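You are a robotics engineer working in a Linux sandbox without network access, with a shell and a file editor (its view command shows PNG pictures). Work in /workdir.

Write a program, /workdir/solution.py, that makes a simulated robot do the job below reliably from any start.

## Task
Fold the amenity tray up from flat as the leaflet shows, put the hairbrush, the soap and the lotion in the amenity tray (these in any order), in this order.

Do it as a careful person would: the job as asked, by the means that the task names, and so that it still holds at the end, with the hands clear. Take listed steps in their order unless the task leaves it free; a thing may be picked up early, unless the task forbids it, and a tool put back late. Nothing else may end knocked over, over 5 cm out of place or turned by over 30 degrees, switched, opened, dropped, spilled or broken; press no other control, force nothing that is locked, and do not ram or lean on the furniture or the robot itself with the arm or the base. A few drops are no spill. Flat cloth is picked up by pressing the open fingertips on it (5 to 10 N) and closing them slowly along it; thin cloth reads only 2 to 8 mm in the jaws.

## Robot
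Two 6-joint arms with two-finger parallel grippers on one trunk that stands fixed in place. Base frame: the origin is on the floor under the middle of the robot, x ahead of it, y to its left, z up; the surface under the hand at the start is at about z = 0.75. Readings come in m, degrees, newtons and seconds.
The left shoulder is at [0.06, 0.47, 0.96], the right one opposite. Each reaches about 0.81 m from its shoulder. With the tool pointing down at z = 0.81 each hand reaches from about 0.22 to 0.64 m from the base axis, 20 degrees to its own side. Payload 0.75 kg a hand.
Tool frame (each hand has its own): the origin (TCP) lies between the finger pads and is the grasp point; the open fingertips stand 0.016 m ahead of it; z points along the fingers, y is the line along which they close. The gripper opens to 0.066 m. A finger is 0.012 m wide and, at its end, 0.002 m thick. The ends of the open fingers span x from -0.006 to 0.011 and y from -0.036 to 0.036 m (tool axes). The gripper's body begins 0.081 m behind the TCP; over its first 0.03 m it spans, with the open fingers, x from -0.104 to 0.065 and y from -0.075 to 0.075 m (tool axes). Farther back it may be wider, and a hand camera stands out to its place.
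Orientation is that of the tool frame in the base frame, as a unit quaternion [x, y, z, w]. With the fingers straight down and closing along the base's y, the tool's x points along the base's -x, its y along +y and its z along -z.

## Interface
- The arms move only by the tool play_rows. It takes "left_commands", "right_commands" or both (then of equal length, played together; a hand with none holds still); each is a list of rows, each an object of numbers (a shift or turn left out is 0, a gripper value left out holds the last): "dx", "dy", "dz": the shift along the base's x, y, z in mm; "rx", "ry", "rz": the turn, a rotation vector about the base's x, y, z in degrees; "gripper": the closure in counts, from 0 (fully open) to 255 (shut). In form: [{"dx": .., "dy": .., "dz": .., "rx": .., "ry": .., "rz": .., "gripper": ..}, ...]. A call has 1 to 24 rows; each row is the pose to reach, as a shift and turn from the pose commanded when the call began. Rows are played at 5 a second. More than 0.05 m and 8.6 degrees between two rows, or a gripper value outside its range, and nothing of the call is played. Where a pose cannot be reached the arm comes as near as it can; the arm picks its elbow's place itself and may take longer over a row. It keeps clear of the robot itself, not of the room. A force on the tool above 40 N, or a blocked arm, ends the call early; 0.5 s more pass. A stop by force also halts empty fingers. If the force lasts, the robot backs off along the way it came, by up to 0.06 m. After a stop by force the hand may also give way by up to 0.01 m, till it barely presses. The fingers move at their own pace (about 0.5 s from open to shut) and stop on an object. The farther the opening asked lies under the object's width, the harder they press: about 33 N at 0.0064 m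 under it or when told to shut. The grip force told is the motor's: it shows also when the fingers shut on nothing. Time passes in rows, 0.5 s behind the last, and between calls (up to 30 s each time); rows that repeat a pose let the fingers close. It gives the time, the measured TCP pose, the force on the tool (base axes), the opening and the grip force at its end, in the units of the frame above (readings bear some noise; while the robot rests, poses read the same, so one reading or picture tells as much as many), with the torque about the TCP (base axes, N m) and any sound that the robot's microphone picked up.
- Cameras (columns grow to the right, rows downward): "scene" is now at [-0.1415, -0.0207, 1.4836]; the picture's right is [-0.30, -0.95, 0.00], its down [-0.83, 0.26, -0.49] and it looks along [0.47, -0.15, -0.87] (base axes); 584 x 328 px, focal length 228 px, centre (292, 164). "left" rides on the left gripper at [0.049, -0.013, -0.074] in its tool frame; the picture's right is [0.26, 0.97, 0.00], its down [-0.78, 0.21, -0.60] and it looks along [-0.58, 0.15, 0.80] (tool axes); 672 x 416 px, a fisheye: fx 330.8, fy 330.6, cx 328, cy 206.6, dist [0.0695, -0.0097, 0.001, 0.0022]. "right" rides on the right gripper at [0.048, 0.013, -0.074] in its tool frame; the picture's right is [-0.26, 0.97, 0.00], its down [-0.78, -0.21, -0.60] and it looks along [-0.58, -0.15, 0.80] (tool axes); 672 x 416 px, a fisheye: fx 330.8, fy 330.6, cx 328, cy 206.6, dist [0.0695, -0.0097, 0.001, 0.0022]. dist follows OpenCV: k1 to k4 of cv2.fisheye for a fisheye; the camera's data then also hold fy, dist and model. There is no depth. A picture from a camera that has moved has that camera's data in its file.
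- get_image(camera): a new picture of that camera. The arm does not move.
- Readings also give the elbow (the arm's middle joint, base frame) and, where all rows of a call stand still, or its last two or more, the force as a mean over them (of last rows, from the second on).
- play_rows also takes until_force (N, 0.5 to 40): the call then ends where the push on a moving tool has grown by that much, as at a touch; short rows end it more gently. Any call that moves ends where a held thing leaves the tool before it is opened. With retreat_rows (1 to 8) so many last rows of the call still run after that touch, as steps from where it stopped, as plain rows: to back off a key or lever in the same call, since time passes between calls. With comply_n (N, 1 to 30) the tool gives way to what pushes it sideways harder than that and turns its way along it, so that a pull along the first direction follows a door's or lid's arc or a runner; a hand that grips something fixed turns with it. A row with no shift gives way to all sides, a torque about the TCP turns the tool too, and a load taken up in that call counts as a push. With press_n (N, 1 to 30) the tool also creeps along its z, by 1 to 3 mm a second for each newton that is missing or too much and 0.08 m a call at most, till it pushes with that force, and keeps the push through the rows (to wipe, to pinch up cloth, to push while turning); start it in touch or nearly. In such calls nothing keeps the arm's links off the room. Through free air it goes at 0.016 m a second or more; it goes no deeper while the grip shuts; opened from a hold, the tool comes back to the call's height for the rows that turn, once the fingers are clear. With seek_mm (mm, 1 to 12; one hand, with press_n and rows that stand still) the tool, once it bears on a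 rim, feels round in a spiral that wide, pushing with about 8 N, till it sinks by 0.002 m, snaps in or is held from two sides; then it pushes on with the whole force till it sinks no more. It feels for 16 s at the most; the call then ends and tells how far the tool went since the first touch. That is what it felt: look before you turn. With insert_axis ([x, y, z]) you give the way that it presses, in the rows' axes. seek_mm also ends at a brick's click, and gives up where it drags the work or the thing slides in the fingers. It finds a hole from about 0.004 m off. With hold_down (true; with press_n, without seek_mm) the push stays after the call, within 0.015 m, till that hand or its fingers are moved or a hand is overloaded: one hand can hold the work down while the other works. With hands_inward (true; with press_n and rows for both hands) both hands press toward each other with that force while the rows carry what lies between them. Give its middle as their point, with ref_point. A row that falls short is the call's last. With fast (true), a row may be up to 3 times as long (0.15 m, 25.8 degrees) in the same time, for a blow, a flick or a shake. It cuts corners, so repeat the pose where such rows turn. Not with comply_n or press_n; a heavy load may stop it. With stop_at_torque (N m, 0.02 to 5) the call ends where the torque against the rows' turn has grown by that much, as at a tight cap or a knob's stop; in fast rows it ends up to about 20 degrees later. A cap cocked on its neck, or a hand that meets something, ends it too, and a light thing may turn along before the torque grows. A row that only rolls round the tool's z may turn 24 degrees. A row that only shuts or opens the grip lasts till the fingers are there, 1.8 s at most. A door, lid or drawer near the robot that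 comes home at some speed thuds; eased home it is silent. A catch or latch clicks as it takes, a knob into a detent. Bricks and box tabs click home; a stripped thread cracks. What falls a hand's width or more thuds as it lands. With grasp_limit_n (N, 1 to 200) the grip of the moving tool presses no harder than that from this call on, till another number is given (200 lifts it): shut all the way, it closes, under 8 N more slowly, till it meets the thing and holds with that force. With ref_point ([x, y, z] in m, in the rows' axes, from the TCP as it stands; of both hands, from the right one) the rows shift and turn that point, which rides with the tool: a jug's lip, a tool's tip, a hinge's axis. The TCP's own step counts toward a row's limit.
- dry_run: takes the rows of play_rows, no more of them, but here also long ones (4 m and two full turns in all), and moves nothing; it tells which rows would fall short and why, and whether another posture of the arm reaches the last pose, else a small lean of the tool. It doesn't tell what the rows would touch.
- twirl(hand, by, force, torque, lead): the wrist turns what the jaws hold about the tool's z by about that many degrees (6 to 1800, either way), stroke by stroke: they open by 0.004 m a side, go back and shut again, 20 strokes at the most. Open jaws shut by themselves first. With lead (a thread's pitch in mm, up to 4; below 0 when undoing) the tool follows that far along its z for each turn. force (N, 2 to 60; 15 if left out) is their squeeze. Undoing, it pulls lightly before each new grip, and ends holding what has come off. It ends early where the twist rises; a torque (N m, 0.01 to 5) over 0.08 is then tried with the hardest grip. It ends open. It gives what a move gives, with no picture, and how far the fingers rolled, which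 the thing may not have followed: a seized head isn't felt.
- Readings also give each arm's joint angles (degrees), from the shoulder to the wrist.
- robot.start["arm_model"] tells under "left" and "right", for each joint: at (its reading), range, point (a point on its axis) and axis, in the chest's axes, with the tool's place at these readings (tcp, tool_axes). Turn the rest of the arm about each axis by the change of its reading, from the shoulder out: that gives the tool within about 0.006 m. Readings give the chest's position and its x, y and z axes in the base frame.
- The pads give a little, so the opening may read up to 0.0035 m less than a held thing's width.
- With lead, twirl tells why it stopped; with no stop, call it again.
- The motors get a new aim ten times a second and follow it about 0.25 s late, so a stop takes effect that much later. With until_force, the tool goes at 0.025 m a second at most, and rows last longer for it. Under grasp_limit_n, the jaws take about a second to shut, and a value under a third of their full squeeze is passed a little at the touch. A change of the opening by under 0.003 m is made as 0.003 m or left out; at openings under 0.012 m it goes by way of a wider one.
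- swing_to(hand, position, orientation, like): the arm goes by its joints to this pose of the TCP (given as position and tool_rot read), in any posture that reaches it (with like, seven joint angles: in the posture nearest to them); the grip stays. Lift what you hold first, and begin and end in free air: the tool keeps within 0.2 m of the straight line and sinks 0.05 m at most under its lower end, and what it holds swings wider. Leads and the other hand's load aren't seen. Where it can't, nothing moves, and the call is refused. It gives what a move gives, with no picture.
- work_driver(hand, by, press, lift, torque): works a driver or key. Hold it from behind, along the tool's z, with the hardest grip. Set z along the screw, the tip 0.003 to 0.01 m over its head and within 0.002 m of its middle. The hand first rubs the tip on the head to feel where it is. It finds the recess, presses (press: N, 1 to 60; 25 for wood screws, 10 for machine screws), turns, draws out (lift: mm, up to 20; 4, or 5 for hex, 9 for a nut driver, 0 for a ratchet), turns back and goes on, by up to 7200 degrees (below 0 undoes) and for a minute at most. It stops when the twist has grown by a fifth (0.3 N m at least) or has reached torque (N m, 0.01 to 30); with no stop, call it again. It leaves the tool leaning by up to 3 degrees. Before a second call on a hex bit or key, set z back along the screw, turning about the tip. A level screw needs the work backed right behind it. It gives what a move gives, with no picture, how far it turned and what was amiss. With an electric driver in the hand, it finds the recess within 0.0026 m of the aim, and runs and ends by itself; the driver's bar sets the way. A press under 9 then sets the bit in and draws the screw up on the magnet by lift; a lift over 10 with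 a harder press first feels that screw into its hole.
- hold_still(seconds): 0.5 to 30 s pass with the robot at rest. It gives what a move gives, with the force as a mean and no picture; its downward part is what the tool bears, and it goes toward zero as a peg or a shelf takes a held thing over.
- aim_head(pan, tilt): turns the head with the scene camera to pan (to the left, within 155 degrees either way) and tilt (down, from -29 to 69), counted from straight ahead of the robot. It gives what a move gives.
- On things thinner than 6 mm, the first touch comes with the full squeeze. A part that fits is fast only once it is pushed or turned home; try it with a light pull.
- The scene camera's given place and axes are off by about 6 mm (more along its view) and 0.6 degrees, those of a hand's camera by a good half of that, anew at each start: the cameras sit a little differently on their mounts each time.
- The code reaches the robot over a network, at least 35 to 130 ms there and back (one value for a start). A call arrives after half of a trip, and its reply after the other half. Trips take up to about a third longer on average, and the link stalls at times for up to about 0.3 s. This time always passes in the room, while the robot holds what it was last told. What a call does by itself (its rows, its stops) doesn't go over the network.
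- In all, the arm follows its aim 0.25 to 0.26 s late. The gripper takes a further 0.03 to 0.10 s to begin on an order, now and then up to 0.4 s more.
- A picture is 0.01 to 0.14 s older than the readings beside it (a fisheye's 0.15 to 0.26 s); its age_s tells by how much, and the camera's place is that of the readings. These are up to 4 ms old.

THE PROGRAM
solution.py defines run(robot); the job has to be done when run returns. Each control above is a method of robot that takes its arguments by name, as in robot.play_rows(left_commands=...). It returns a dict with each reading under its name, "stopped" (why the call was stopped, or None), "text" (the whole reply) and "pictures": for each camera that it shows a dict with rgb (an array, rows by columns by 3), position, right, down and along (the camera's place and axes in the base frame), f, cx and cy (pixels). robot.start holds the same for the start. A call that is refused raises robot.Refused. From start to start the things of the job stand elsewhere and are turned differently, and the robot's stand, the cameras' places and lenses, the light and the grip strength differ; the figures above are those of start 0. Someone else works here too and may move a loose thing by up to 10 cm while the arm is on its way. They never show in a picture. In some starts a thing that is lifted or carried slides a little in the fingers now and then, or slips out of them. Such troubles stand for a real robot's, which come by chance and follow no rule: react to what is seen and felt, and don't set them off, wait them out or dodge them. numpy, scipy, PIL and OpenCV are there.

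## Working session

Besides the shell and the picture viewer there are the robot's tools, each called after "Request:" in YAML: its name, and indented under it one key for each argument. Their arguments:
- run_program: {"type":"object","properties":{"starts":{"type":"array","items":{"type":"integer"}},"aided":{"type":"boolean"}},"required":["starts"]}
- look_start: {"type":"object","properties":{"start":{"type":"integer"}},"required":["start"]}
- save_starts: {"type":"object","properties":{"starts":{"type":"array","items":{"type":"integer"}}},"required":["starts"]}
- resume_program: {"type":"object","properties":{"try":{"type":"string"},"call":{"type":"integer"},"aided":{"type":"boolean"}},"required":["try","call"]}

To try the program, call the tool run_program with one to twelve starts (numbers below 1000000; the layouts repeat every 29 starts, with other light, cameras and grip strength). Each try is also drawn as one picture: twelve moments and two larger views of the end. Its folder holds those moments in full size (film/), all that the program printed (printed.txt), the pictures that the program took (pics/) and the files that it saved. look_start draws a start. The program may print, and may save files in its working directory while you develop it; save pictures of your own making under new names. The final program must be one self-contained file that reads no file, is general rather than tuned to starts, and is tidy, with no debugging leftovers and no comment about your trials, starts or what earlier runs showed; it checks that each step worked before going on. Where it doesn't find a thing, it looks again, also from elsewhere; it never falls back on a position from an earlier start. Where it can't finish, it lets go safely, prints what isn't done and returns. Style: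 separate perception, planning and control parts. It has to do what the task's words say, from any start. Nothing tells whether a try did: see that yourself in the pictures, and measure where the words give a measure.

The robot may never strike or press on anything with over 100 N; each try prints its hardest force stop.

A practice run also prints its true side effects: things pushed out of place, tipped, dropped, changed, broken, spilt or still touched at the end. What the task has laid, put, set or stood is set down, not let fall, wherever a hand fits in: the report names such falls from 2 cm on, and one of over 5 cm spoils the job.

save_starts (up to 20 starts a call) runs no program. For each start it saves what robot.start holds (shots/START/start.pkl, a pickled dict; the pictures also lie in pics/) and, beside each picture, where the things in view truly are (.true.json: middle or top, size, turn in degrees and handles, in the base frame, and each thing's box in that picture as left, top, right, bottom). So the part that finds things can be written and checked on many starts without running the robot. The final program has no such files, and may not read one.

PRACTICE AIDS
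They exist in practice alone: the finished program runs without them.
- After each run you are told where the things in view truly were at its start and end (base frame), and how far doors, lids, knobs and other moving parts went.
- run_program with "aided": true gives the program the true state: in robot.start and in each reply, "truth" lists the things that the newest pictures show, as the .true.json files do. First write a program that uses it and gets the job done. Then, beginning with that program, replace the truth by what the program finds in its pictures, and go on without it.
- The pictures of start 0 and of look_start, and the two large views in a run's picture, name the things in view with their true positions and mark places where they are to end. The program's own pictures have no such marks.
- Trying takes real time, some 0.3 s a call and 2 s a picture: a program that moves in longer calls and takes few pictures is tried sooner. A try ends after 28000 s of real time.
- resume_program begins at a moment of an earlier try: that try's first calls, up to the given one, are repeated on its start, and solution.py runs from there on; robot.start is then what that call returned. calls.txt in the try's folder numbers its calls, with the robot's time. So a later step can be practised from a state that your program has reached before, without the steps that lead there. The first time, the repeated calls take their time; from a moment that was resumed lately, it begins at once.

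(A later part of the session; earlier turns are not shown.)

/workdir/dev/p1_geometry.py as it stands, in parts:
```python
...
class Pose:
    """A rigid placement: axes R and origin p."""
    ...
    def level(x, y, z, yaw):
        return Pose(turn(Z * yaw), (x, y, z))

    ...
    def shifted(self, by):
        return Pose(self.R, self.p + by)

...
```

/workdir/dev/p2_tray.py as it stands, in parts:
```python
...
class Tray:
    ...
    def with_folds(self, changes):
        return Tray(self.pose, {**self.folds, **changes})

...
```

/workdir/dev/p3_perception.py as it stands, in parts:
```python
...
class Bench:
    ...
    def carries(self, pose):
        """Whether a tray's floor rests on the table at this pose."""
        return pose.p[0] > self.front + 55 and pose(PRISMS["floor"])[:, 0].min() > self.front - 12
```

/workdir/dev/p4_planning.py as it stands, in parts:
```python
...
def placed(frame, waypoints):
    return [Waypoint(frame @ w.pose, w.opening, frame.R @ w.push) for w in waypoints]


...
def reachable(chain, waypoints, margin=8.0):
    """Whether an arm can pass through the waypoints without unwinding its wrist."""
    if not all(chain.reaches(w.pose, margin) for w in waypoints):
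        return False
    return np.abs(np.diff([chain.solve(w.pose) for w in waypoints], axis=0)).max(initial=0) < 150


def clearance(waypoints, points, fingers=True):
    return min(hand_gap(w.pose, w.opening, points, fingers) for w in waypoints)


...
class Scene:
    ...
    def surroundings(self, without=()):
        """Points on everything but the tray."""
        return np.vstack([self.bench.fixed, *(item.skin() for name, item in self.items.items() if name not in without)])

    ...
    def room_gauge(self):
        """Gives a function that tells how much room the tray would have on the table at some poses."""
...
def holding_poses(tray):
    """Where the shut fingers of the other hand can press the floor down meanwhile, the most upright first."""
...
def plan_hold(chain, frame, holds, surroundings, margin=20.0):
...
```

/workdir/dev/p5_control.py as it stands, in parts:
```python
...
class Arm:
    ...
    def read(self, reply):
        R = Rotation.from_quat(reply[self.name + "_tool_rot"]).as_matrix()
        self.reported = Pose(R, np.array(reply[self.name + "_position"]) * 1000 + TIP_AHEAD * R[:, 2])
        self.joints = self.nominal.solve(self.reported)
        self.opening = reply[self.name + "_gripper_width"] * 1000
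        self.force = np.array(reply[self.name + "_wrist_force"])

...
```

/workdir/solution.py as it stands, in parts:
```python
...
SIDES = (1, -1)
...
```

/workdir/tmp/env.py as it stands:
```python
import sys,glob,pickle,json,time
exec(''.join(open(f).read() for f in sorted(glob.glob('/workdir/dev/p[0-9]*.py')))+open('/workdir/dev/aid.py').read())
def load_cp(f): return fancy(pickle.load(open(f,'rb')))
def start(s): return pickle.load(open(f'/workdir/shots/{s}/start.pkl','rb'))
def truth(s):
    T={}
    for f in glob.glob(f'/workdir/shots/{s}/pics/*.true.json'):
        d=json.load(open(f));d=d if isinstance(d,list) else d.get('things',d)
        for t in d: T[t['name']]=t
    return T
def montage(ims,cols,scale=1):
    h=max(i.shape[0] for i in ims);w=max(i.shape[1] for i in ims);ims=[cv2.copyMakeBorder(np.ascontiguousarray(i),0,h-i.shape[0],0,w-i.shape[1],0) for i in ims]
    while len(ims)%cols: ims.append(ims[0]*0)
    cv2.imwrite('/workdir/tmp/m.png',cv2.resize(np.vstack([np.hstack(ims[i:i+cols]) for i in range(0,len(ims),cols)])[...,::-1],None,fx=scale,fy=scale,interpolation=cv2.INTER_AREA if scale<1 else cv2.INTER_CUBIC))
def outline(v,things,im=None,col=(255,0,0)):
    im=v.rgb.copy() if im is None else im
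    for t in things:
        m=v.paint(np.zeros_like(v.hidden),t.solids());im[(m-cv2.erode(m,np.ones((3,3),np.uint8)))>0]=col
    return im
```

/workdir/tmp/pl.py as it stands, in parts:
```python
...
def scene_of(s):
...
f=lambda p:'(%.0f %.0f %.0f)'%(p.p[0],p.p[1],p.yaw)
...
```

```bash
cd /workdir; cat dev/prim.py
```

```text
def TT(tray): return true_tray(TRUTH,tray.pose)
class Jaw:
    """section across a crease; finger A is anchored, B works"""
    def __init__(s,arm,T,h,out,xd,lean=0):
        s.arm,s.T,s.h,s.out,s.xd,s.lean=arm,T,h,out,xd,lean;s.N=0
    def pose(s,dA,phi,w,hh=0):
        d=s.out*cosd(phi)+Z*sind(phi);z=s.out*sind(phi)-Z*cosd(phi)
        R=axes_from(z*cosd(s.lean)-s.xd*sind(s.lean),s.xd)
        return s.T@Pose(R,s.h-s.out*dA+Z*(3+hh)+d*w/2-R[:,0]*(3.2 if s.lean==0 else 8.1 if s.lean<0 else -1.7))
    def tips(s):
        a=s.arm;t=[s.T.inverse()(a.pose((3.2,k*a.opening/2,0)))-s.h for k in SIDES]
        return sorted([vec(p@s.out,p[2]) for p in t],key=lambda p:p[0])
def press_to(rig,J,wp,target=23):
    J.N=float(np.clip(J.N+np.clip(target-J.arm.force[2],-8,8),0,40))
def lever(rig,J,tray,key,r,th0,phi1,dA,fresh=True):
    L=J.arm;phi0=-3
    W=lambda dA,phi,w,cmd:Waypoint(J.pose(dA,phi,w),cmd,-J.N*Z)
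    def rep(tag):
        t=TT(tray);A,B=J.tips();say(f'  {tag} ang',*[t.folds[k] for k in key],'A',A,'B',B,f'w {L.opening:.1f} G',rig.reply['left_grasp_force'],f'N {J.N:.0f} F',J.T.R.T@L.force,J.T.step_to(t.pose)[[0,1,5]])
    if fresh:
        rig.travel(L,J.pose(dA,phi0,66,75),66);rig.move(L,J.pose(dA,phi0,66,8));rig.move(L,J.pose(dA,phi0,66),stride=3);snap(rig,'left')
    J.N=27;rig.move(L,W(dA,phi0,66,66),stride=10)
    reach=r*cosd(th0)-0.1*r*sind(th0);w=reach+dA
    rig.move(L,W(dA,phi0,w,w-4));J.N=36 if th0<5 else 28;rig.move(L,W(dA-2,phi0,w-2,w-9));rep('shut')
    dA=L.opening-reach;e=r*sind(th0-phi0)-dA*sind(phi0)
    def width(phi):
        rel=np.degrees(np.arcsin(np.clip((e+dA*sind(phi))/r,-1,1)));return r*cosd(rel)+dA*cosd(phi)-0.1*e
    last=phi0;cmd=L.opening-6.5
    for phi in [0,4]+list(np.linspace(4,phi1,int(phi1/11)+1)[1:]):
        J.N=(42 if phi<20 else 33) if th0<5 else 28;rig.move(L,*[W(dA,p,width(p),cmd if th0<5 else width(phi)-6) for p in np.linspace(last,phi,max(2,int((phi-last)/2.5)+1))[1:]]);last=phi;rep(f'phi {phi:.0f}')
    w=width(phi1);rig.move(L,W(dA,phi1,w+2,w+3),stride=30);J.N=5;rig.move(L,W(dA,phi1,w+6,w+6),W(dA,phi1,66,66))
    J.N=0;dA=15;rig.move(L,Waypoint(L.aim.pose.shifted(Z*3)),Waypoint(J.pose(dA,phi0,66,3)),W(dA,phi0,66,66));rep('back');return dA
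def stand(rig,J,tray,key,dA,over):
    L=J.arm;W=lambda dA,phi,w,cmd,hh=0:Waypoint(J.pose(dA,phi,w,hh),cmd,-J.N*Z)
    def rep(tag):
        t=TT(tray);A,B=J.tips();say(f'  {tag} ang',t.folds[key],'A',A,'B',B,f'w {L.opening:.1f} G',rig.reply['left_grasp_force'],f'N {J.N:.0f} F',J.T.R.T@L.force,'M',J.T.R.T@np.array(rig.reply['left_moment'])*100,J.T.step_to(t.pose)[[0,1,5]],t.tilt)
    dA=10;J.N=22;rig.move(L,W(dA,0,66,66),stride=6)
    for ws in((56,48,42),(38,34,30),(26,22,18),(14,10)):
        rig.move(L,*[W(dA,0,w,w-3) for w in ws]);rep(f'close {ws[-1]}')
    J.N=0;rig.move(L,W(5,0,10,10,2),W(5,0,10,10,8));rig.move(L,*[W(1.5,0,3,0,8)]*3);rep('pinch')
    P=J.pose(1.5,0,3,8);ax=J.T.R@np.cross(J.out,Z);c=J.T(J.h+Z*1.5)
    for a in over:
        rig.move(L,Waypoint(Pose.about(c,ax*a)@P,0,-3*Z),stride=4);rep(f'over {a}')
    rig.grip(L,30);rep('open');rig.move(L,Waypoint(P.shifted(Z*70)));snap(rig,'left');status(rig,tray,'off')
def contact_w(dA,phi,th,r=48.2):
    d=vec(cosd(phi),sind(phi));n=vec(-sind(phi),cosd(phi))
    q=np.linspace(0,r,200)[:,None]*vec(cosd(th),sind(th))+1.5*vec(sind(th),-cosd(th))+vec(dA,-1.5)
    h=q@n;ok=h>=min(0,h.max());return (q@d-0.1*h)[ok].max()
def stroke(rig,J,tray,key,dA,path,N=22,r=48.2,sq=lambda th:3+th/50,fresh=True,chunk=5):
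    """path: list of (theta,phi)"""
    L=J.arm;W=lambda phi,w,cmd,hh=0:Waypoint(J.pose(dA,phi,w,hh),cmd,-J.N*Z)
    def rep(tag):
        t=TT(tray);A,B=J.tips();say(f'  {tag} ang',*[t.folds[k] for k in key],'A',A,'B',B,f'w {L.opening:.1f} G',rig.reply['left_grasp_force'],f'F',J.T.R.T@L.force,J.T.step_to(t.pose)[[0,1,5]],t.tilt)
    phi0=path[0][1];J.N=0
    if fresh: rig.travel(L,J.pose(dA,phi0,66,75),66);snap(rig,'left')
    rig.move(L,W(phi0,66,66,8));rig.move(L,W(phi0,66,66),stride=3);J.N=N;rig.move(L,W(phi0,66,66),stride=8);rep('down')
    pts=[]
    for (a,p),(b,q) in zip(path,path[1:]):
        n=int(max(abs(b-a)/5,abs(q-p)/3))+1;pts+=[(a+(b-a)*k/n,p+(q-p)*k/n) for k in range(1,n+1)]
    w=contact_w(dA,phi0,path[0][0],r);rig.move(L,W(phi0,w,w-sq(0)));rep('shut')
    for i in range(0,len(pts),chunk):
        rig.move(L,*[W(p,w,max(0,w-sq(a))) for a,p in pts[i:i+chunk] for w in [contact_w(dA,p,a,r)]]);a,p=pts[i:i+chunk][-1];rep(f'th {a:.0f} phi {p:.0f} w {contact_w(dA,p,a,r):.1f}')
    w0=L.opening;rig.move(L,*[W(p,w,w+2) for w in np.linspace(w0,64,9)[1:]]);rep('open')
    J.N=0;rig.move(L,W(p,66,66,3),W(phi0,66,66,3));rep('back')
def first(rig,J,tray,key,path,r=48.2,fresh=True,chunk=6):
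    L=J.arm;dA=15;W=lambda phi,w,cmd,hh=0:Waypoint(J.pose(dA,phi,w,hh),cmd,-J.N*Z)
    def rep(tag):
        t=TT(tray);A,B=J.tips();say(f'  {tag} ang',*[t.folds[k] for k in key],'A',A,'B',B,f'w {L.opening:.1f} G',rig.reply['left_grasp_force'],f'N {J.N:.0f} F',J.T.R.T@L.force,J.T.step_to(t.pose)[[0,1,5]],t.tilt)
    phi0=-3;J.N=0
    if fresh: rig.travel(L,J.pose(dA,phi0,66,75),66);snap(rig,'left')
    rig.move(L,W(phi0,66,66,8));rig.move(L,W(phi0,66,66),stride=3);J.N=27;rig.move(L,W(phi0,66,66),stride=10)
    w=r+dA;rig.move(L,W(phi0,w,w-4));J.N=36;dA-=2;rig.move(L,W(phi0,w-2,w-9));rep('shut')
    dA=L.opening-r+0.7;cmd=L.opening-6.5;rows=[]
    pts=[]
    for (a,p),(b,q) in zip(path,path[1:]):
        n=int(max(abs(b-a)/5,abs(q-p)/2.5))+1;pts+=[(a+(b-a)*k/n,p+(q-p)*k/n) for k in range(1,n+1)]
    for i in range(0,len(pts),chunk):
        rows=[]
        for a,p in pts[i:i+chunk]:
            J.N=np.interp(p,[-3,0,14,26],[38,41,41,22]);w=contact_w(dA,p,a,r)-0.7;rows.append(W(p,w,max(0,min(cmd,w-3.5))))
        rig.move(L,*rows);rep(f'th {a:.0f} phi {p:.0f} w {w:.1f}')
    J.N=16;w0=L.opening;rig.move(L,*[W(p,w,w+2) for w in np.linspace(w0,64,7)[1:]]);rep('open')
    J.N=0;rig.move(L,W(p,66,66,3),W(0,66,66,3));rep('back')
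def fold(rig,J,tray,key,th0,r=48.2,top=134,phimax=46,fresh=False,chunk=6):
    L=J.arm;dA=min(40,63.5-r*cosd(th0)-1.5*sind(th0));W=lambda phi,w,cmd,hh=0:Waypoint(J.pose(dA,phi,w,hh),cmd,-J.N*Z)
    def rep(tag):
        t=TT(tray);A,B=J.tips();say(f'  {tag} ang',*[t.folds[k] for k in key],'A',A,'B',B,f'w {L.opening:.1f} G',rig.reply['left_grasp_force'],f'N {J.N:.0f} F',J.T.R.T@L.force,J.T.step_to(t.pose)[[0,1,5]],t.tilt)
    flat=th0<6;phi0=-3 if th0<25 else 0;J.N=0
    if fresh: rig.travel(L,J.pose(dA,phi0,66,75),66);snap(rig,'left')
    rig.move(L,W(phi0,66,66,8));rig.move(L,W(phi0,66,66),stride=3);J.N=27 if th0<30 else 20;rig.move(L,W(phi0,66,66),stride=10)
    w=contact_w(dA,phi0,th0,r)
    if flat:
        rig.move(L,W(phi0,w,w-4));J.N=36;dA-=2;rig.move(L,W(phi0,w-2,w-9));dA=L.opening-r+0.7;cmd=L.opening-6.5
    else: rig.move(L,W(phi0,w,w-3.5));cmd=99
    rep('shut');e=r*sind(th0-phi0)-dA*sind(phi0);pts=[];p=phi0;a=th0
    while a-p<38 and p<phimax:
        p+=2.5;a=p+np.degrees(np.arcsin((e+dA*sind(p))/r));pts.append((a,p))
    if a-p>=36:
        pe=float(np.interp(dA,[18,36],[42,33]));a1=min(top,pe+84+max(0,dA-18)*1.0);n=int((a1-a)/4)+1
        pts+=[(b,min(pe,max(p,b-42)) if pe>p else p) for b in np.linspace(a,a1,n+1)[1:]]
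    for i in range(0,len(pts),chunk):
        rows=[]
        for a,p in pts[i:i+chunk]:
            J.N=np.interp(p,[-3,0,14,30],[38,41,41,24]) if flat else np.interp(a-th0,[0,30],[27 if th0<30 else 20,21]);w=contact_w(dA,p,a,r)-0.5;rows.append(W(p,w,max(0,min(cmd,w-3.5-max(0,a-110)/10))))
        rig.move(L,*rows);rep(f'th {a:.0f} phi {p:.0f} w {w:.1f}')
    w0=L.opening;J.N=14;rig.move(L,W(p,w0+1,w0+1),stride=30);J.N=0;rig.move(L,W(p,w0+4,w0+4,1),*[W(p,w,w,2) for w in np.linspace(w0+4,66,int((66-w0)/8)+2)[1:]]);rep('open')
    rig.move(L,W(0,66,66,3));rep('back')
def hold(rig,T,x,lean=35,N=20):
    R=rig.right;P=lambda h:tool(T,vec(x,0,3+h),leanz((-X,lean)),-X,at=(8.1,0,0))
    rig.travel(R,P(110),0);rig.move(R,P(10));rig.move(R,P(0),stride=4);rig.move(R,Waypoint(P(0),0,-N*Z),stride=8)
def ear(rig,tray,side,wall,top=135,rho=32):
    L=rig.left;T=TT(tray).pose
    h=vec(95,side*(59+26*cosd(wall)),22)
    P=lambda a,up=0:tool(T,h+rho*(X*cosd(a)-side*Y*sind(a))+Z*up,-Z,-X)
    rig.travel(L,P(-45,70),0);rig.move(L,P(-45))
    for a0,a1 in((-45,45),(45,top-21)):
        rig.move(L,*[P(a) for a in np.linspace(a0,a1,9)[1:]]);status(rig,tray,f'ear {a1}',L)
    rig.move(L,P(top-45),P(top-80),P(top-80,60));status(rig,tray,'done',L)
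def rollpose(T,x,z,psi,w,y=0,xd=Y):
    return tool(T,vec(x+w/2*cosd(psi),y,z-w/2*sind(psi)),leanz((X,psi)),xd)
def ear(rig,tray,side,wall=82,top=140,s=28,r=22,flip=1):
    L=rig.left;T=TT(tray).pose
    def P(a,up=0,wl=wall):
        u=vec(0,side*cosd(wl),sind(wl));n=vec(0,-side*sind(wl),cosd(wl));e=X*cosd(a)+n*sind(a)
        return tool(T,vec(95,side*59,1.5)+u*(r+up)+e*s,-u,e*flip)
    rig.travel(L,P(0,70),66);rig.move(L,P(0));rig.move(L,Waypoint(P(0),0),Waypoint(P(0),0),Waypoint(P(0),0));status(rig,tray,"pinch",L)
    for a0,a1 in((0,top),(top,95)):
        rig.move(L,*[P(a) for a in np.linspace(a0,a1,int(abs(a1-a0)/5.5)+2)[1:]]);status(rig,tray,f'ear {a1}',L)
        if a1==top: rig.take(rig.robot.hold_still(seconds=12))
    rig.grip(L,25);rig.move(L,P(95,60));status(rig,tray,'done',L)
def hold(rig,T,x,lean=35,N=20):
    R=rig.right;P=lambda h:tool(T,vec(x,0,3+h),leanz((-X,lean)),-X,at=(8.1,0,0))
    rig.travel(R,P(110),40);rig.move(R,P(10));rig.move(R,P(0),stride=4);rig.move(R,Waypoint(P(0),40,-N*Z),stride=8)
def hold(rig,T,x,lean=35,N=20):
    R=rig.right;P=lambda h:tool(T,vec(x,0,3+h),leanz((-X,lean)),-Y)
    rig.travel(R,P(110),0);rig.move(R,P(10));rig.move(R,P(0),stride=4);rig.move(R,Waypoint(P(0),0,-N*Z),stride=8)
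def overbend(rig,J,tray,key,th0,top=150,hold=20,r=48.2,fresh=True):
    L=J.arm;dA=min(40,63.5-r*cosd(th0)-1.5*sind(th0));W=lambda phi,w,cmd,hh=0:Waypoint(J.pose(dA,phi,w,hh),cmd,-J.N*Z)
    def rep(tag):
        t=TT(tray);A,B=J.tips();say(f'  {tag} ang',t.folds[key],t.folds['ear',1,key[1]],'A',A,'B',B,f'w {L.opening:.1f} G',rig.reply['left_grasp_force'],f'N {J.N:.0f} F',J.T.R.T@L.force,J.T.step_to(t.pose)[[0,1,5]],t.tilt)
    J.N=0
    if fresh: rig.travel(L,J.pose(dA,0,66,75),66);snap(rig,'left')
    rig.move(L,W(0,66,66,8));rig.move(L,W(0,66,66),stride=3);J.N=20;rig.move(L,W(0,66,66),stride=10)
    for a0,a1 in((th0,125),(125,138),(138,144),(144,top)):
        rows=[]
        for a in np.linspace(a0,a1,int((a1-a0)/3)+2)[1:]:
            p=np.interp(a,[th0,125,145],[0,36,42]);J.N=np.interp(a,[115,145],[20,33]);w=contact_w(dA,p,a,r)-0.5;rows.append(W(p,w,max(0,w-np.interp(a,[110,145],[3.5,9]))))
        rig.move(L,*rows);rep(f'th {a:.0f} phi {p:.0f} w {w:.1f}')
    rig.take(rig.robot.hold_still(seconds=hold));rep('held')
    w0=L.opening;J.N=14;rig.move(L,W(p,w0,w0),stride=30);J.N=8;rig.move(L,*[W(q,w,w+1) for a in np.linspace(135,85,8) for q in [np.interp(a,[85,135],[18,40])] for w in [contact_w(dA,q,a,r)+2]])
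    J.N=0;rig.move(L,W(15,66,66,3),W(0,66,66,3),W(0,66,66,75));rep('back')
def carry(rig,tray,side,goal,dyaw,lift=4,x=0,wall=90):
    L=rig.left;T=TT(tray).pose
    for sx in SIDES:
        G=lambda h:tool(Pose(),vec(x,side*59,26+h),-Z,sx*X)
        TS=[Pose.level(*(T.p+(goal-T.p)*min(1,2*s)),T.yaw+dyaw*s) for s in np.linspace(0,1,int(abs(dyaw)/5)+3)]
        js=[L.chain.solve(t@G(0))[5] for t in TS]
        if np.abs(js).max()<170 and np.abs(np.diff(js)).max()<30: break
    say('carry',sx,js[0],js[-1])
    rig.travel(L,T@G(70),40);rig.move(L,T@G(0));rig.grip(L,0);status(rig,tray,'pinch',L)
    n=len(TS)//4+1
    for i in range(0,len(TS),n):
        rig.move(L,*[t@G(lift) for t in TS[i:i+n]]);tray=Tray(TS[i:i+n][-1]);status(rig,tray,'turn',L)
    rig.move(L,TS[-1]@G(0));rig.grip(L,30);rig.move(L,TS[-1]@G(80));snap(rig,'left');status(rig,tray,'up',L)
    return tray
def end_all(rig,tray):
    L,R=rig.left,rig.right;T=TT(tray).pose
    rig.travel(L,tool(T,vec(130,0,130),-Z,-X),40)
    hold(rig,T,-45);status(rig,tray,'held',R)
    for side in SIDES: ear(rig,tray,side,flip=-side,wall=89,top=146)
    checkpoint(rig,tray=tray)
def flap_point(o,t,i,s):
    d=lambda a:vec(cosd(a),0,sind(a));a=o+t+i;n=vec(sind(a),0,-cosd(a))
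    return vec(98.3,0,1.5)+48*d(o)+6.9*d(o+t)+s*d(a)+1.5*n,n
ROLL=[(10,0,50,17,45,0,1.5),(25,0,42,14,45,0,1.5),(45,0,38,13,45,0,1.5),(65,0,37,12,42,4,1.5),(80,0,36,12,38,12,1.5),(90,0,38,12,34,20,2),(90,15,52,12,30,26,5),(90,30,52,12,28,26,5),(90,45,52,13,26,27,5),(90,60,52,14,25,27,5),(90,75,52,16,23,26,4),(90,90,58,21,18,24,4),(90,90,70,27,11,21,3),(90,90,80,33,5,16,3),(90,90,90,38,0,10,3)]
def roll_way(T,o,t,i,s,psi,w,f):
    P,n=flap_point(o,t,i,s);lead=np.interp(o+t+i,[160,200],[2,0]);P=P+lead*vec(cosd(psi),0,-sind(psi))
    return Waypoint(rollpose(T,P[0],P[2],psi,w),w,T.R@(-n*f*(1,1,1) if o+t+i<200 else vec(0,0,-f)))
def iron(rig,tray,secs=8):
    L=rig.left;T=TT(tray).pose
    rig.travel(L,rollpose(T,215,80,45,0),0)
    rig.move(L,rollpose(T,215,6,45,0),rollpose(T,185,6,45,0))
    for x,z,fx,fz in [(165,24,0,0),(154,37,-1,0),(140,59,-1,0),(122,70,-2,0),(102,68,-2,-1),(86,58,-3,-4),(77,49,-3,-10),(73,44,-5,-18),(70,38,-6,-24)]:
        rig.move(L,Waypoint(rollpose(T,x,z,45,0),0,T.R@vec(fx,0,fz)),stride=7)
        if x<110: status(rig,tray,str((x,z)),L)
    rig.take(rig.robot.hold_still(seconds=secs))
    rig.move(L,rollpose(T,72,45,45,0),rollpose(T,90,75,45,0),rollpose(T,115,100,45,0),stride=12);status(rig,tray,'off',L)

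def flap(rig,tray,sq,N,phimax,lim,phi0=-2,phi1=-1,r=53.5):
    L=rig.left;T=TT(tray).pose;J=Jaw(L,T,X*146.3,X,Y);dA=10
    W=lambda phi,w,cmd,hh=0:Waypoint(J.pose(dA,phi,w,hh),cmd,-J.N*Z)
    def rep(tag):
        t=TT(tray);A,B=J.tips();s=(T.inverse()@t.pose).p[0];say(f'  {tag} ang',t.folds['outer',1],t.folds['top',1],t.folds['inner',1],'A',A-(s,0),'B',B-(s,0),f'w {L.opening:.1f} G',rig.reply['left_grasp_force'],f'N {J.N:.0f} F',J.T.R.T@L.force,'slid',s)
    say('try',sq,N,phimax,lim)
    rig.travel(L,J.pose(dA,phi0,66,30),66);rig.move(L,W(phi0,66,66,8));rig.move(L,W(phi0,66,66),stride=3);J.N=20;rig.move(L,W(phi0,66,66),stride=10)
    w=r+dA-1;rig.move(L,W(phi0,w,w));J.N=N;rig.move(L,W(phi1,w,w),stride=8);rig.move(L,W(phi1,w-1,w-sq),grasp_limit_n=lim);rep('shut')
    dA=L.opening-r+0.7;cmd=w-sq;e=-dA*sind(phi1);pts=[];p=phi1
    while p<phimax:
        p+=2.5;a=p+np.degrees(np.arcsin((e+dA*sind(p))/r));pts.append((a,p))
    for i in range(0,len(pts),3):
        rows=[]
        for a,p in pts[i:i+3]:
            J.N=np.interp(p,[14,30],[N,24]);w=contact_w(dA,p,a,r)-0.5;rows.append(W(p,w,cmd))
        rig.move(L,*rows);rep(f'th {a:.0f} phi {p:.0f} w {w:.1f}')
    J.N=14;rig.move(L,W(p,L.opening+1,L.opening+1),stride=30,grasp_limit_n=200);J.N=0;rig.move(L,W(p,66,66,2),W(0,66,66,3),W(0,66,66,30));rep('off')

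def Apose(T,x,z,psi,w):
    return rollpose(T,x-w*cosd(psi),z+w*sind(psi),psi,w)
def pass1(rig,tray):
    L=rig.left;T=TT(tray).pose
    W=lambda x,z,psi,fx=0,fz=0,w=50:Waypoint(Apose(T,x,z,psi,w),w,T.R@vec(fx,0,fz))
    rig.travel(L,W(215,60,55).pose,50);rig.move(L,W(215,10,55));rig.move(L,W(212,2.5,55),stride=4);status(rig,tray,'down',L)
    rig.move(L,W(190,2.5,55),stride=6);status(rig,tray,'under',L)
    for a,r,psi in((12,88,55),(28,78,52),(45,71,48),(65,68,42),(88,68,36)):
        rig.move(L,W(98.3+r*cosd(a),1.5+r*sind(a),psi,-1.5*sind(a),1.5*cosd(a)),stride=7);status(rig,tray,f'a {a}',L)
    for a,r,f in((15,19,6),(35,19.5,7),(55,19.5,7),(75,19,7),(95,19,7)):
        rig.move(L,W(98.3-r*sind(a),49.5+r*cosd(a),32,-f*cosd(a),-f*sind(a)),stride=5);status(rig,tray,f't {a}',L)
    rig.take(rig.robot.hold_still(seconds=6))
    rig.move(L,W(86,64,32),W(105,72,35),W(135,66,40),W(160,55,40),stride=10);status(rig,tray,'off',L)
    rig.move(L,W(200,70,40),W(200,110,40));snap(rig,'left');status(rig,tray,'up',L)
def pass2(rig,tray):
    L=rig.left;T=TT(tray).pose
    W=lambda x,z,psi,w,sq=0,fx=0,fz=0:Waypoint(rollpose(T,x,z,psi,w),max(0,w-sq),T.R@vec(fx,0,fz))
    rig.travel(L,W(130,110,30,46).pose,46);rig.move(L,W(122,78,30,46))
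    for r in((84,72,30,48,0,-2,0),(57,57,28,49,0,-2,-2),(55,38,20,48,0,0,-3),(60,23,10,41,1,0,-3),(68,14,3,32,1.5,0,-1),(73,11.5,0,27,2,0,0),(75,11.5,0,25,5,0,1),(78,12,0,22,8,0,2),(83,12,0,17,9,0,2),(88,12,0,12,9,0,2)):
        rig.move(L,W(*r),stride=6);status(rig,tray,str(r)+str(rig.reply['left_grasp_force']),L)
    rig.grip(L,0);status(rig,tray,'shut',L);say(rig.reply['left_grasp_force']);checkpoint(rig,tray=tray)
    rig.grip(L,30);status(rig,tray,'open',L);rig.move(L,L.aim.pose.shifted(Z*80));snap(rig,'left');status(rig,tray,'up',L)
```

```bash
cd /workdir; for f in 29 30 31 32 33 34; do echo "--- x$f"; cat dev/old/x$f.py; done; cat tmp/sv.py
```

```text
--- x29
def pass1(rig,tray):
    L=rig.left;T=TT(tray).pose
    W=lambda x,z,psi,fx=0,fz=0,w=50:Waypoint(Apose(T,x,z,psi,w),w,T.R@vec(fx,0,fz))
    rig.travel(L,W(215,60,55).pose,50);rig.move(L,W(215,10,55));rig.move(L,W(212,2.5,55),stride=4);status(rig,tray,'down',L)
    rig.move(L,W(190,2.5,55),stride=6);status(rig,tray,'under',L)
    for a,r,psi in((12,88,55),(28,78,52),(45,71,48),(65,68,42),(88,68,36)):
        rig.move(L,W(98.3+r*cosd(a),1.5+r*sind(a),psi,-1.5*sind(a),1.5*cosd(a)),stride=7);status(rig,tray,f'a {a}',L)
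    for a,r,f in((15,19,6),(35,19.5,7),(55,19.5,7),(75,19,7),(95,19,7)):
        rig.move(L,W(98.3-r*sind(a),49.5+r*cosd(a),32,-f*cosd(a),-f*sind(a)),stride=5);status(rig,tray,f't {a}',L)
    rig.take(rig.robot.hold_still(seconds=6))
    rig.move(L,W(86,64,32),W(105,72,35),W(135,66,40),W(160,55,40),stride=10);status(rig,tray,'off',L)
    rig.move(L,W(200,70,40),W(200,110,40));snap(rig,'left');status(rig,tray,'up',L)
def experiment(robot):
    d=restore(robot);rig,tray=d['rig'],d['tray'];L,R=rig.left,rig.right
    tray=Tray(tray.pose@Pose.level(0,0,0,180));snap(rig,'left')
    flap(rig,tray,8,28,31,6);snap(rig,'left');status(rig,tray,'off');checkpoint(rig,tray=tray)
    end_all(rig,tray)
    pass1(rig,tray);checkpoint(rig,tray=tray)
--- x30
def pass2(rig,tray):
    L=rig.left;T=TT(tray).pose
    W=lambda x,z,psi,w,sq=0,fx=0,fz=0:Waypoint(rollpose(T,x,z,psi,w),max(0,w-sq),T.R@vec(fx,0,fz))
    rig.travel(L,W(130,110,30,46).pose,46);rig.move(L,W(122,78,30,46))
    for r in((84,72,30,48,0,-2,0),(57,57,28,49,0,-2,-2),(55,38,20,48,0,0,-3),(60,23,10,41,1,0,-3),(68,14,3,32,1.5,0,-1),(73,11.5,0,27,2,0,0),(75,11.5,0,25,5,0,1),(78,12,0,22,8,0,2),(83,12,0,17,9,0,2),(88,12,0,12,9,0,2)):
        rig.move(L,W(*r),stride=6);status(rig,tray,str(r)+str(rig.reply['left_grasp_force']),L)
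    rig.grip(L,0);status(rig,tray,'shut',L);say(rig.reply['left_grasp_force']);checkpoint(rig,tray=tray)
    rig.grip(L,30);status(rig,tray,'open',L);rig.move(L,L.aim.pose.shifted(Z*80));snap(rig,'left');status(rig,tray,'up',L)
def experiment(robot):
    d=restore(robot);rig,tray=d['rig'],d['tray'];L,R=rig.left,rig.right
    snap(rig,'left');pass2(rig,tray);checkpoint(rig,tray=tray)
--- x31
def ridge(rig,tray):
    L=rig.left;T=TT(tray).pose
    P=lambda z:tool(T,vec(93,0,z),-Z,-X)
    rig.travel(L,P(90),56);rig.move(L,P(58));rig.move(L,P(53),stride=3)
    for N in (5,10,15,20,25,30):
        rig.move(L,Waypoint(P(52),56,-N*Z),stride=5);status(rig,tray,f'push {N}',L)
    rig.move(L,P(56),stride=10);rig.move(L,P(110));snap(rig,'left');status(rig,tray,'up',L)
def experiment(robot):
    d=restore(robot);rig,tray=d['rig'],d['tray'];L,R=rig.left,rig.right
    snap(rig,'left');ridge(rig,tray);checkpoint(rig,tray=tray);snap(rig,'scene');snap(rig,'right')
--- x32
def peek(rig,T,target,frm,tag):
    L=rig.left;target=np.array(target,float);frm=np.array(frm,float)
    for roll in (0,):
        d=unit(target-frm);best=None
        Rc=axes_from(d,Y)@np.eye(3)
        for k in range(0,360,15):
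            P=T@Pose(axes_from(d,turn(d*k)@unit(np.cross(d,vec(.1,.2,1)))),frm)@L.mount.inverse()
            tip=T.inverse()(P.p)
            if L.chain.reaches(P,5) and (best is None or tip[2]>best[0]): best=(tip[2],P)
    say(tag,T.inverse()(best[1].p));rig.travel(L,best[1],66);snap(rig,'left',tag)
def experiment(robot):
    d=restore(robot);rig,tray=d['rig'],d['tray'];L,R=rig.left,rig.right
    T=TT(tray).pose
    for k in('amenity tray','amenity tray left outer wall','amenity tray left wall top','amenity tray left inner wall'): say(TRUTH.get(k))
    rig.move(R,Waypoint(R.aim.pose,0));rig.move(R,R.aim.pose.shifted(vec(0,-60,100)));rig.move(R,R.aim.pose.shifted(vec(0,-120,30)))
    snap(rig,'right');snap(rig,'left');status(rig,tray,'free')
    for k in('amenity tray','amenity tray left outer wall','amenity tray left wall top','amenity tray left inner wall'): say(TRUTH.get(k))
    P=lambda x,z,lean:tool(T,vec(x,0,z),leanz((-X,lean)),-X)
    for x,z,lean,sx in ((55,60,0,-1),(40,25,0,1),(55,15,20,1)):
        Q=tool(T,vec(x,0,z),leanz((X,-lean)),-X*1)
        Q=tool(T,vec(x,0,z),leanz((-X,lean)),-X)
        rig.travel(L,Q.shifted(Z*(90-z)),66);rig.move(L,Q);snap(rig,'left');rig.move(L,Q.shifted(Z*(90-z)))
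    rig.take(robot.hold_still(seconds=30));snap(rig,'left');status(rig,tray,'later')
--- x33
def rep(rig,tray,tag):
    t=TT(tray);o,a,i=[t.folds[k,1] for k in('outer','top','inner')];d=lambda a:vec(cosd(a),sind(a))
    tab=vec(98.3,1.5)+48*d(o)+6.9*d(o+a)+48.8*d(o+a+i);L=rig.left
    say(f'#{rig.robot.n}',tag,o,a,i,'tab %.2f %.2f'%tuple(tab),f'w {L.opening:.1f} G',rig.reply['left_grasp_force'],'F',t.pose.R.T@L.force,'tip',t.pose.inverse()(L.pose((3.2,0,0))))
def experiment(robot):
    d=restore(robot);rig,tray=d['rig'],d['tray'];L,R=rig.left,rig.right
    snap(rig,'left');T=TT(tray).pose
    P=lambda z,psi=0,x=94.5:tool(T,vec(x,0,z),leanz((X,psi)),Y)
    rig.travel(L,P(90),30);rig.move(L,P(20));rig.move(L,P(12),stride=4);rig.grip(L,14);rep(rig,tray,'in')
    for lim in (2,4,6,8,11,14,20):
        rig.move(L,*[Waypoint(P(12),0)]*4,grasp_limit_n=lim);rep(rig,tray,f'lim {lim}')
    for lim in (12,8,6,4,2):
        rig.move(L,*[Waypoint(P(12),0)]*4,grasp_limit_n=lim);rep(rig,tray,f'lim {lim}')
    rig.move(L,*[Waypoint(P(12),0)]*4,grasp_limit_n=8)
    for psi in(-4,-8,-12):
        rig.move(L,Waypoint(P(12,psi),0,-6*Z),stride=4);rep(rig,tray,f'psi {psi}')
    rig.move(L,Waypoint(P(12),0),stride=4);rig.move(L,*[Waypoint(P(12),30)]*3,grasp_limit_n=200);rep(rig,tray,'open');rig.move(L,P(90))
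    Q=lambda z,x=93:tool(T,vec(x,0,z),-Z,-X)
    rig.travel(L,Q(90),56);rig.move(L,Q(58));rig.move(L,Q(53),stride=3)
    for N in (15,30,36):
        rig.move(L,Waypoint(Q(52),56,-N*Z),stride=5);rep(rig,tray,f'push {N}')
    rig.move(L,Q(56),stride=10);rig.move(L,Q(110))
--- x34
def keep(rig,cam,tag):
    r=rig.robot.get_image(camera=cam);p=r['pictures'][cam];a=getattr(rig,cam,None)
    VIEWS.append(dict(tag=tag,cam=cam,pic=p,truth=r.get('truth'),camera=plain(a.pose@a.mount) if a else None,tool=plain(a.pose) if a else None,opening=a.opening if a else None))
def experiment(robot):
    rig=Rig(robot);T0=dict(TRUTH)
    for arm,s in((rig.left,1),(rig.right,-1)):
        rig.swing(arm,Pose(axes_from(-Z,-X),(270,480*s,1010)))
    robot.aim_head(pan=0,tilt=55);keep(rig,'scene','survey');T=dict(TRUTH)
    tray=true_tray(T);tray=aided_calibration(rig,tray);checkpoint(rig,tray=tray)
    R=rig.right;c=np.array(T['toiletries board']['centre'])*1000;out=unit((c-R.chain.shoulder.p)*(1,1,0))
    for n,d,roll in (('toiletries board',230,0),('soap',150,50),('hairbrush',160,-40),('lotion',170,0)):
        c=np.array(T[n]['centre'])*1000
        for lean in range(0,40,5):
            Rm=axes_from(-Z+out*np.tan(np.radians(lean)),turn(Z*roll)@-out);p=Pose(Rm,c-Rm@unit(vec(-0.45,-0.13,0.9))*(d+50)-Rm@R.mount.p)
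            if R.chain.spare_reach(p)>20:break
        rig.travel(R,p,66);keep(rig,'right',n)
exec(open('/workdir/tmp/env.py').read())
def survey(v):
    out=[]
    for th in [Tray(Pose(p=(430,100,TABLE)))]+[it.at(Pose(p=(420,-150,TABLE+6+it.size[2]/2))) for it in ITEMS]:
        c=search(Chart(v,th,520,4),[th],2);t=c[0][1]
        ch=Chart(v,t,t.radius+70,2);t=search(ch,[t])[0][1];t=fit_silhouette([ch],t,vec(15,15,0,0,0,10));out.append((t,c[0][0],c[1][0] if len(c)>1 else -1,ch.agreement(t)))
    return out
if __name__=='__main__':
  for s in map(int,sys.argv[1:]):
    p=pickle.load(open(f'/workdir/runs/055_start{-s}/views.pkl','rb'))[0]['pic'] if s<0 else start(s)['pictures']['scene'];v=View(p,reported_camera(p));T=truth(abs(s));t0=time.time()
    o=survey(v);b=Bench(v,o[0][0],[a[0] for a in o[1:]]);txt=''
    for t,s1,s2,ag in o:
        e=t.pose.p[:2]-np.array(T[t.name]['centre'][:2])*1000 if t.name in T else vec(99,99);txt+=f' | {e[0]:.0f} {e[1]:.0f} {wrap(t.pose.yaw-T.get(t.name,{}).get("yaw",0),180):.0f} s {s1:.2f} {s2:.2f} w{ag[1]/max(1,ag[0]):.2f}'
    print(s,txt,'front %.0f'%b.front,len(b.fixed),'%.1fs'%(time.time()-t0))
```

```bash
cd /workdir; cat > tmp/pl2.py <<'E'
exec(open('/workdir/tmp/pl.py').read().split("if __name__")[0])
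for s in map(int,sys.argv[1:]):
    L,R,sc=scene_of(s);print(s,'front',sc.bench.front,f(sc.tray.pose),{n:f(i.pose) for n,i in sc.items.items()})
    sc.tray=sc.tray.with_folds({('wall',k):89 for k in SIDES})
    room,sur,H=sc.room_gauge(),sc.surroundings(),holding_poses(sc.tray);print('holds',len(H))
    for yaw in (30,60,90,120):
        print('yaw',yaw)
        for x in range(345,560,30):
            row=''
            for y in range(45,345,30):
                fr=Pose.level(x,y,TABLE,yaw);rt=[placed(fr,r) for r in END_ROUTINES]
                c='c' if not sc.bench.carries(fr.shifted(-X*10)) else 'r' if room(fr)<=16 else ''.join(str(i) for i,r in enumerate(rt) if not reachable(L.chain,r,16)) or ('h' if plan_hold(R.chain,fr,H,sur,26) is None else 'x' if not all(clearance(r,sur)>12 for r in rt) else 'OK')
                row+=f'{c:>7}'
            print(x,row)
E
python3 tmp/pl2.py 21 14
```

```text
21 front 329.7446737691462 (550 228 22) {'hairbrush': '(401 -139 -56)', 'soap': '(447 -59 -56)', 'lotion': '(498 -133 -56)'}
holds 251
yaw 30
345       c      c      c      c      c      c      c      c      c      c
375       c      c      c      c      c      c      c      c      c      c
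405       c      c      c      c      c      c      c      c      c      c
435       c      c      c      c      c      c      c      c      c      c
465       r      r  02345   0234   0234   0234   0234   0234    234    234
495       r      r      r  02345  02345   0234   0234   0234   0234   0234
525       r      r      r      r      r      r      r      r      r      r
555       r      r      r      r      r      r      r      r      r      r
yaw 60
345       c      c      c      c      c      c      c      c      c      c
375       c      c      c      c      c      c      c      c      c      c
405       c      c      c      c      c      c      c      c      c      c
435       r      r      r      r      r      3      3      3      3      3
465       r      r      r      r      r      r     23     23     23      3
495       r      r      r      r      r      r     23     23     23    234
525       r      r      r      r      r      r    234    234    234    234
555       r      r      r      r      r      r   0234   0234   0234   0234
yaw 90
345       c      c      c      c      c      c      c      c      c      c
375       c      c      c      c      c      c      c      c      c      c
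405       r      r      r      r      r      r      1      h      h      h
435       r      r      r      r      r      r      1      h      h      h
465       r      r      r      r      r      r      h      h      h      h
495       r      r      r      r      r      r      h      h      h      h
525       r      r      r      r      r      r      2      h      h      h
555       r      r      r      r      r      r      2      2      2     23
yaw 120
345       c      c      c      c      c      c      c      c      c      c
375       c      c      c      c      c      c      c      c      c      c
405       c      c      c      c      c      c      c      c      c      c
435       r      r      r      r      r      1      1      1      1      1
465       r      r      r      r      r      1      1      1      1      1
495       r      r      r      r      r      1      1      1      1      1
525       r      r      r      r      r      r      1      1      1      1
555       r      r      r      r      r      r      1      1      1      1
14 front 380.5139314420496 (557 207 -120) {'hairbrush': '(519 -159 98)', 'soap': '(442 -210 98)', 'lotion': '(430 -121 98)'}
holds 251
yaw 30
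345       c      c      c      c      c      c      c      c      c      c
375       c      c      c      c      c      c      c      c      c      c
405       c      c      c      c      c      c      c      c      c      c
435       c      c      c      c      c      c      c      c      c      c
465       c      c      c      c      c      c      c      c      c      c
495       r  02345  02345  02345  02345   0234   0234   0234   0234   0234
525       r 012345 012345  02345  02345  02345  02345   0234   0234   0234
555       r 012345 012345 012345 012345  02345  02345  02345  02345  02345
yaw 60
345       c      c      c      c      c      c      c      c      c      c
375       c      c      c      c      c      c      c      c      c      c
405       c      c      c      c      c      c      c      c      c      c
435       c      c      c      c      c      c      c      c      c      c
465       c      c      c      c      c      c      c      c      c      c
495       r      r      r    234     23     23     23     23     23    234
525       r      r      r      r   0234    234    234    234    234    234
555       r      r      r      r  02345   0234   0234   0234   0234   0234
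yaw 90
345       c      c      c      c      c      c      c      c      c      c
375       c      c      c      c      c      c      c      c      c      c
405       c      c      c      c      c      c      c      c      c      c
435       c      c      c      c      c      c      c      c      c      c
465       r      r      r      r      1      1      h      h      h      h
495       r      r      r      r      1      h      h      h      h      h
525       r      r      r      r     12      2      2      h      h      h
555       r      r      r      r      r      r      2      2      2     23
yaw 120
345       c      c      c      c      c      c      c      c      c      c
375       c      c      c      c      c      c      c      c      c      c
405       c      c      c      c      c      c      c      c      c      c
435       c      c      c      c      c      c      c      c      c      c
465       c      c      c      c      c      c      c      c      c      c
495       r      r      r      r      r      1      1      1      1      1
525       r      r      r      r      r      1      1      1      1      1
555       r      r      r      r      r      r      1      1      1      1
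```

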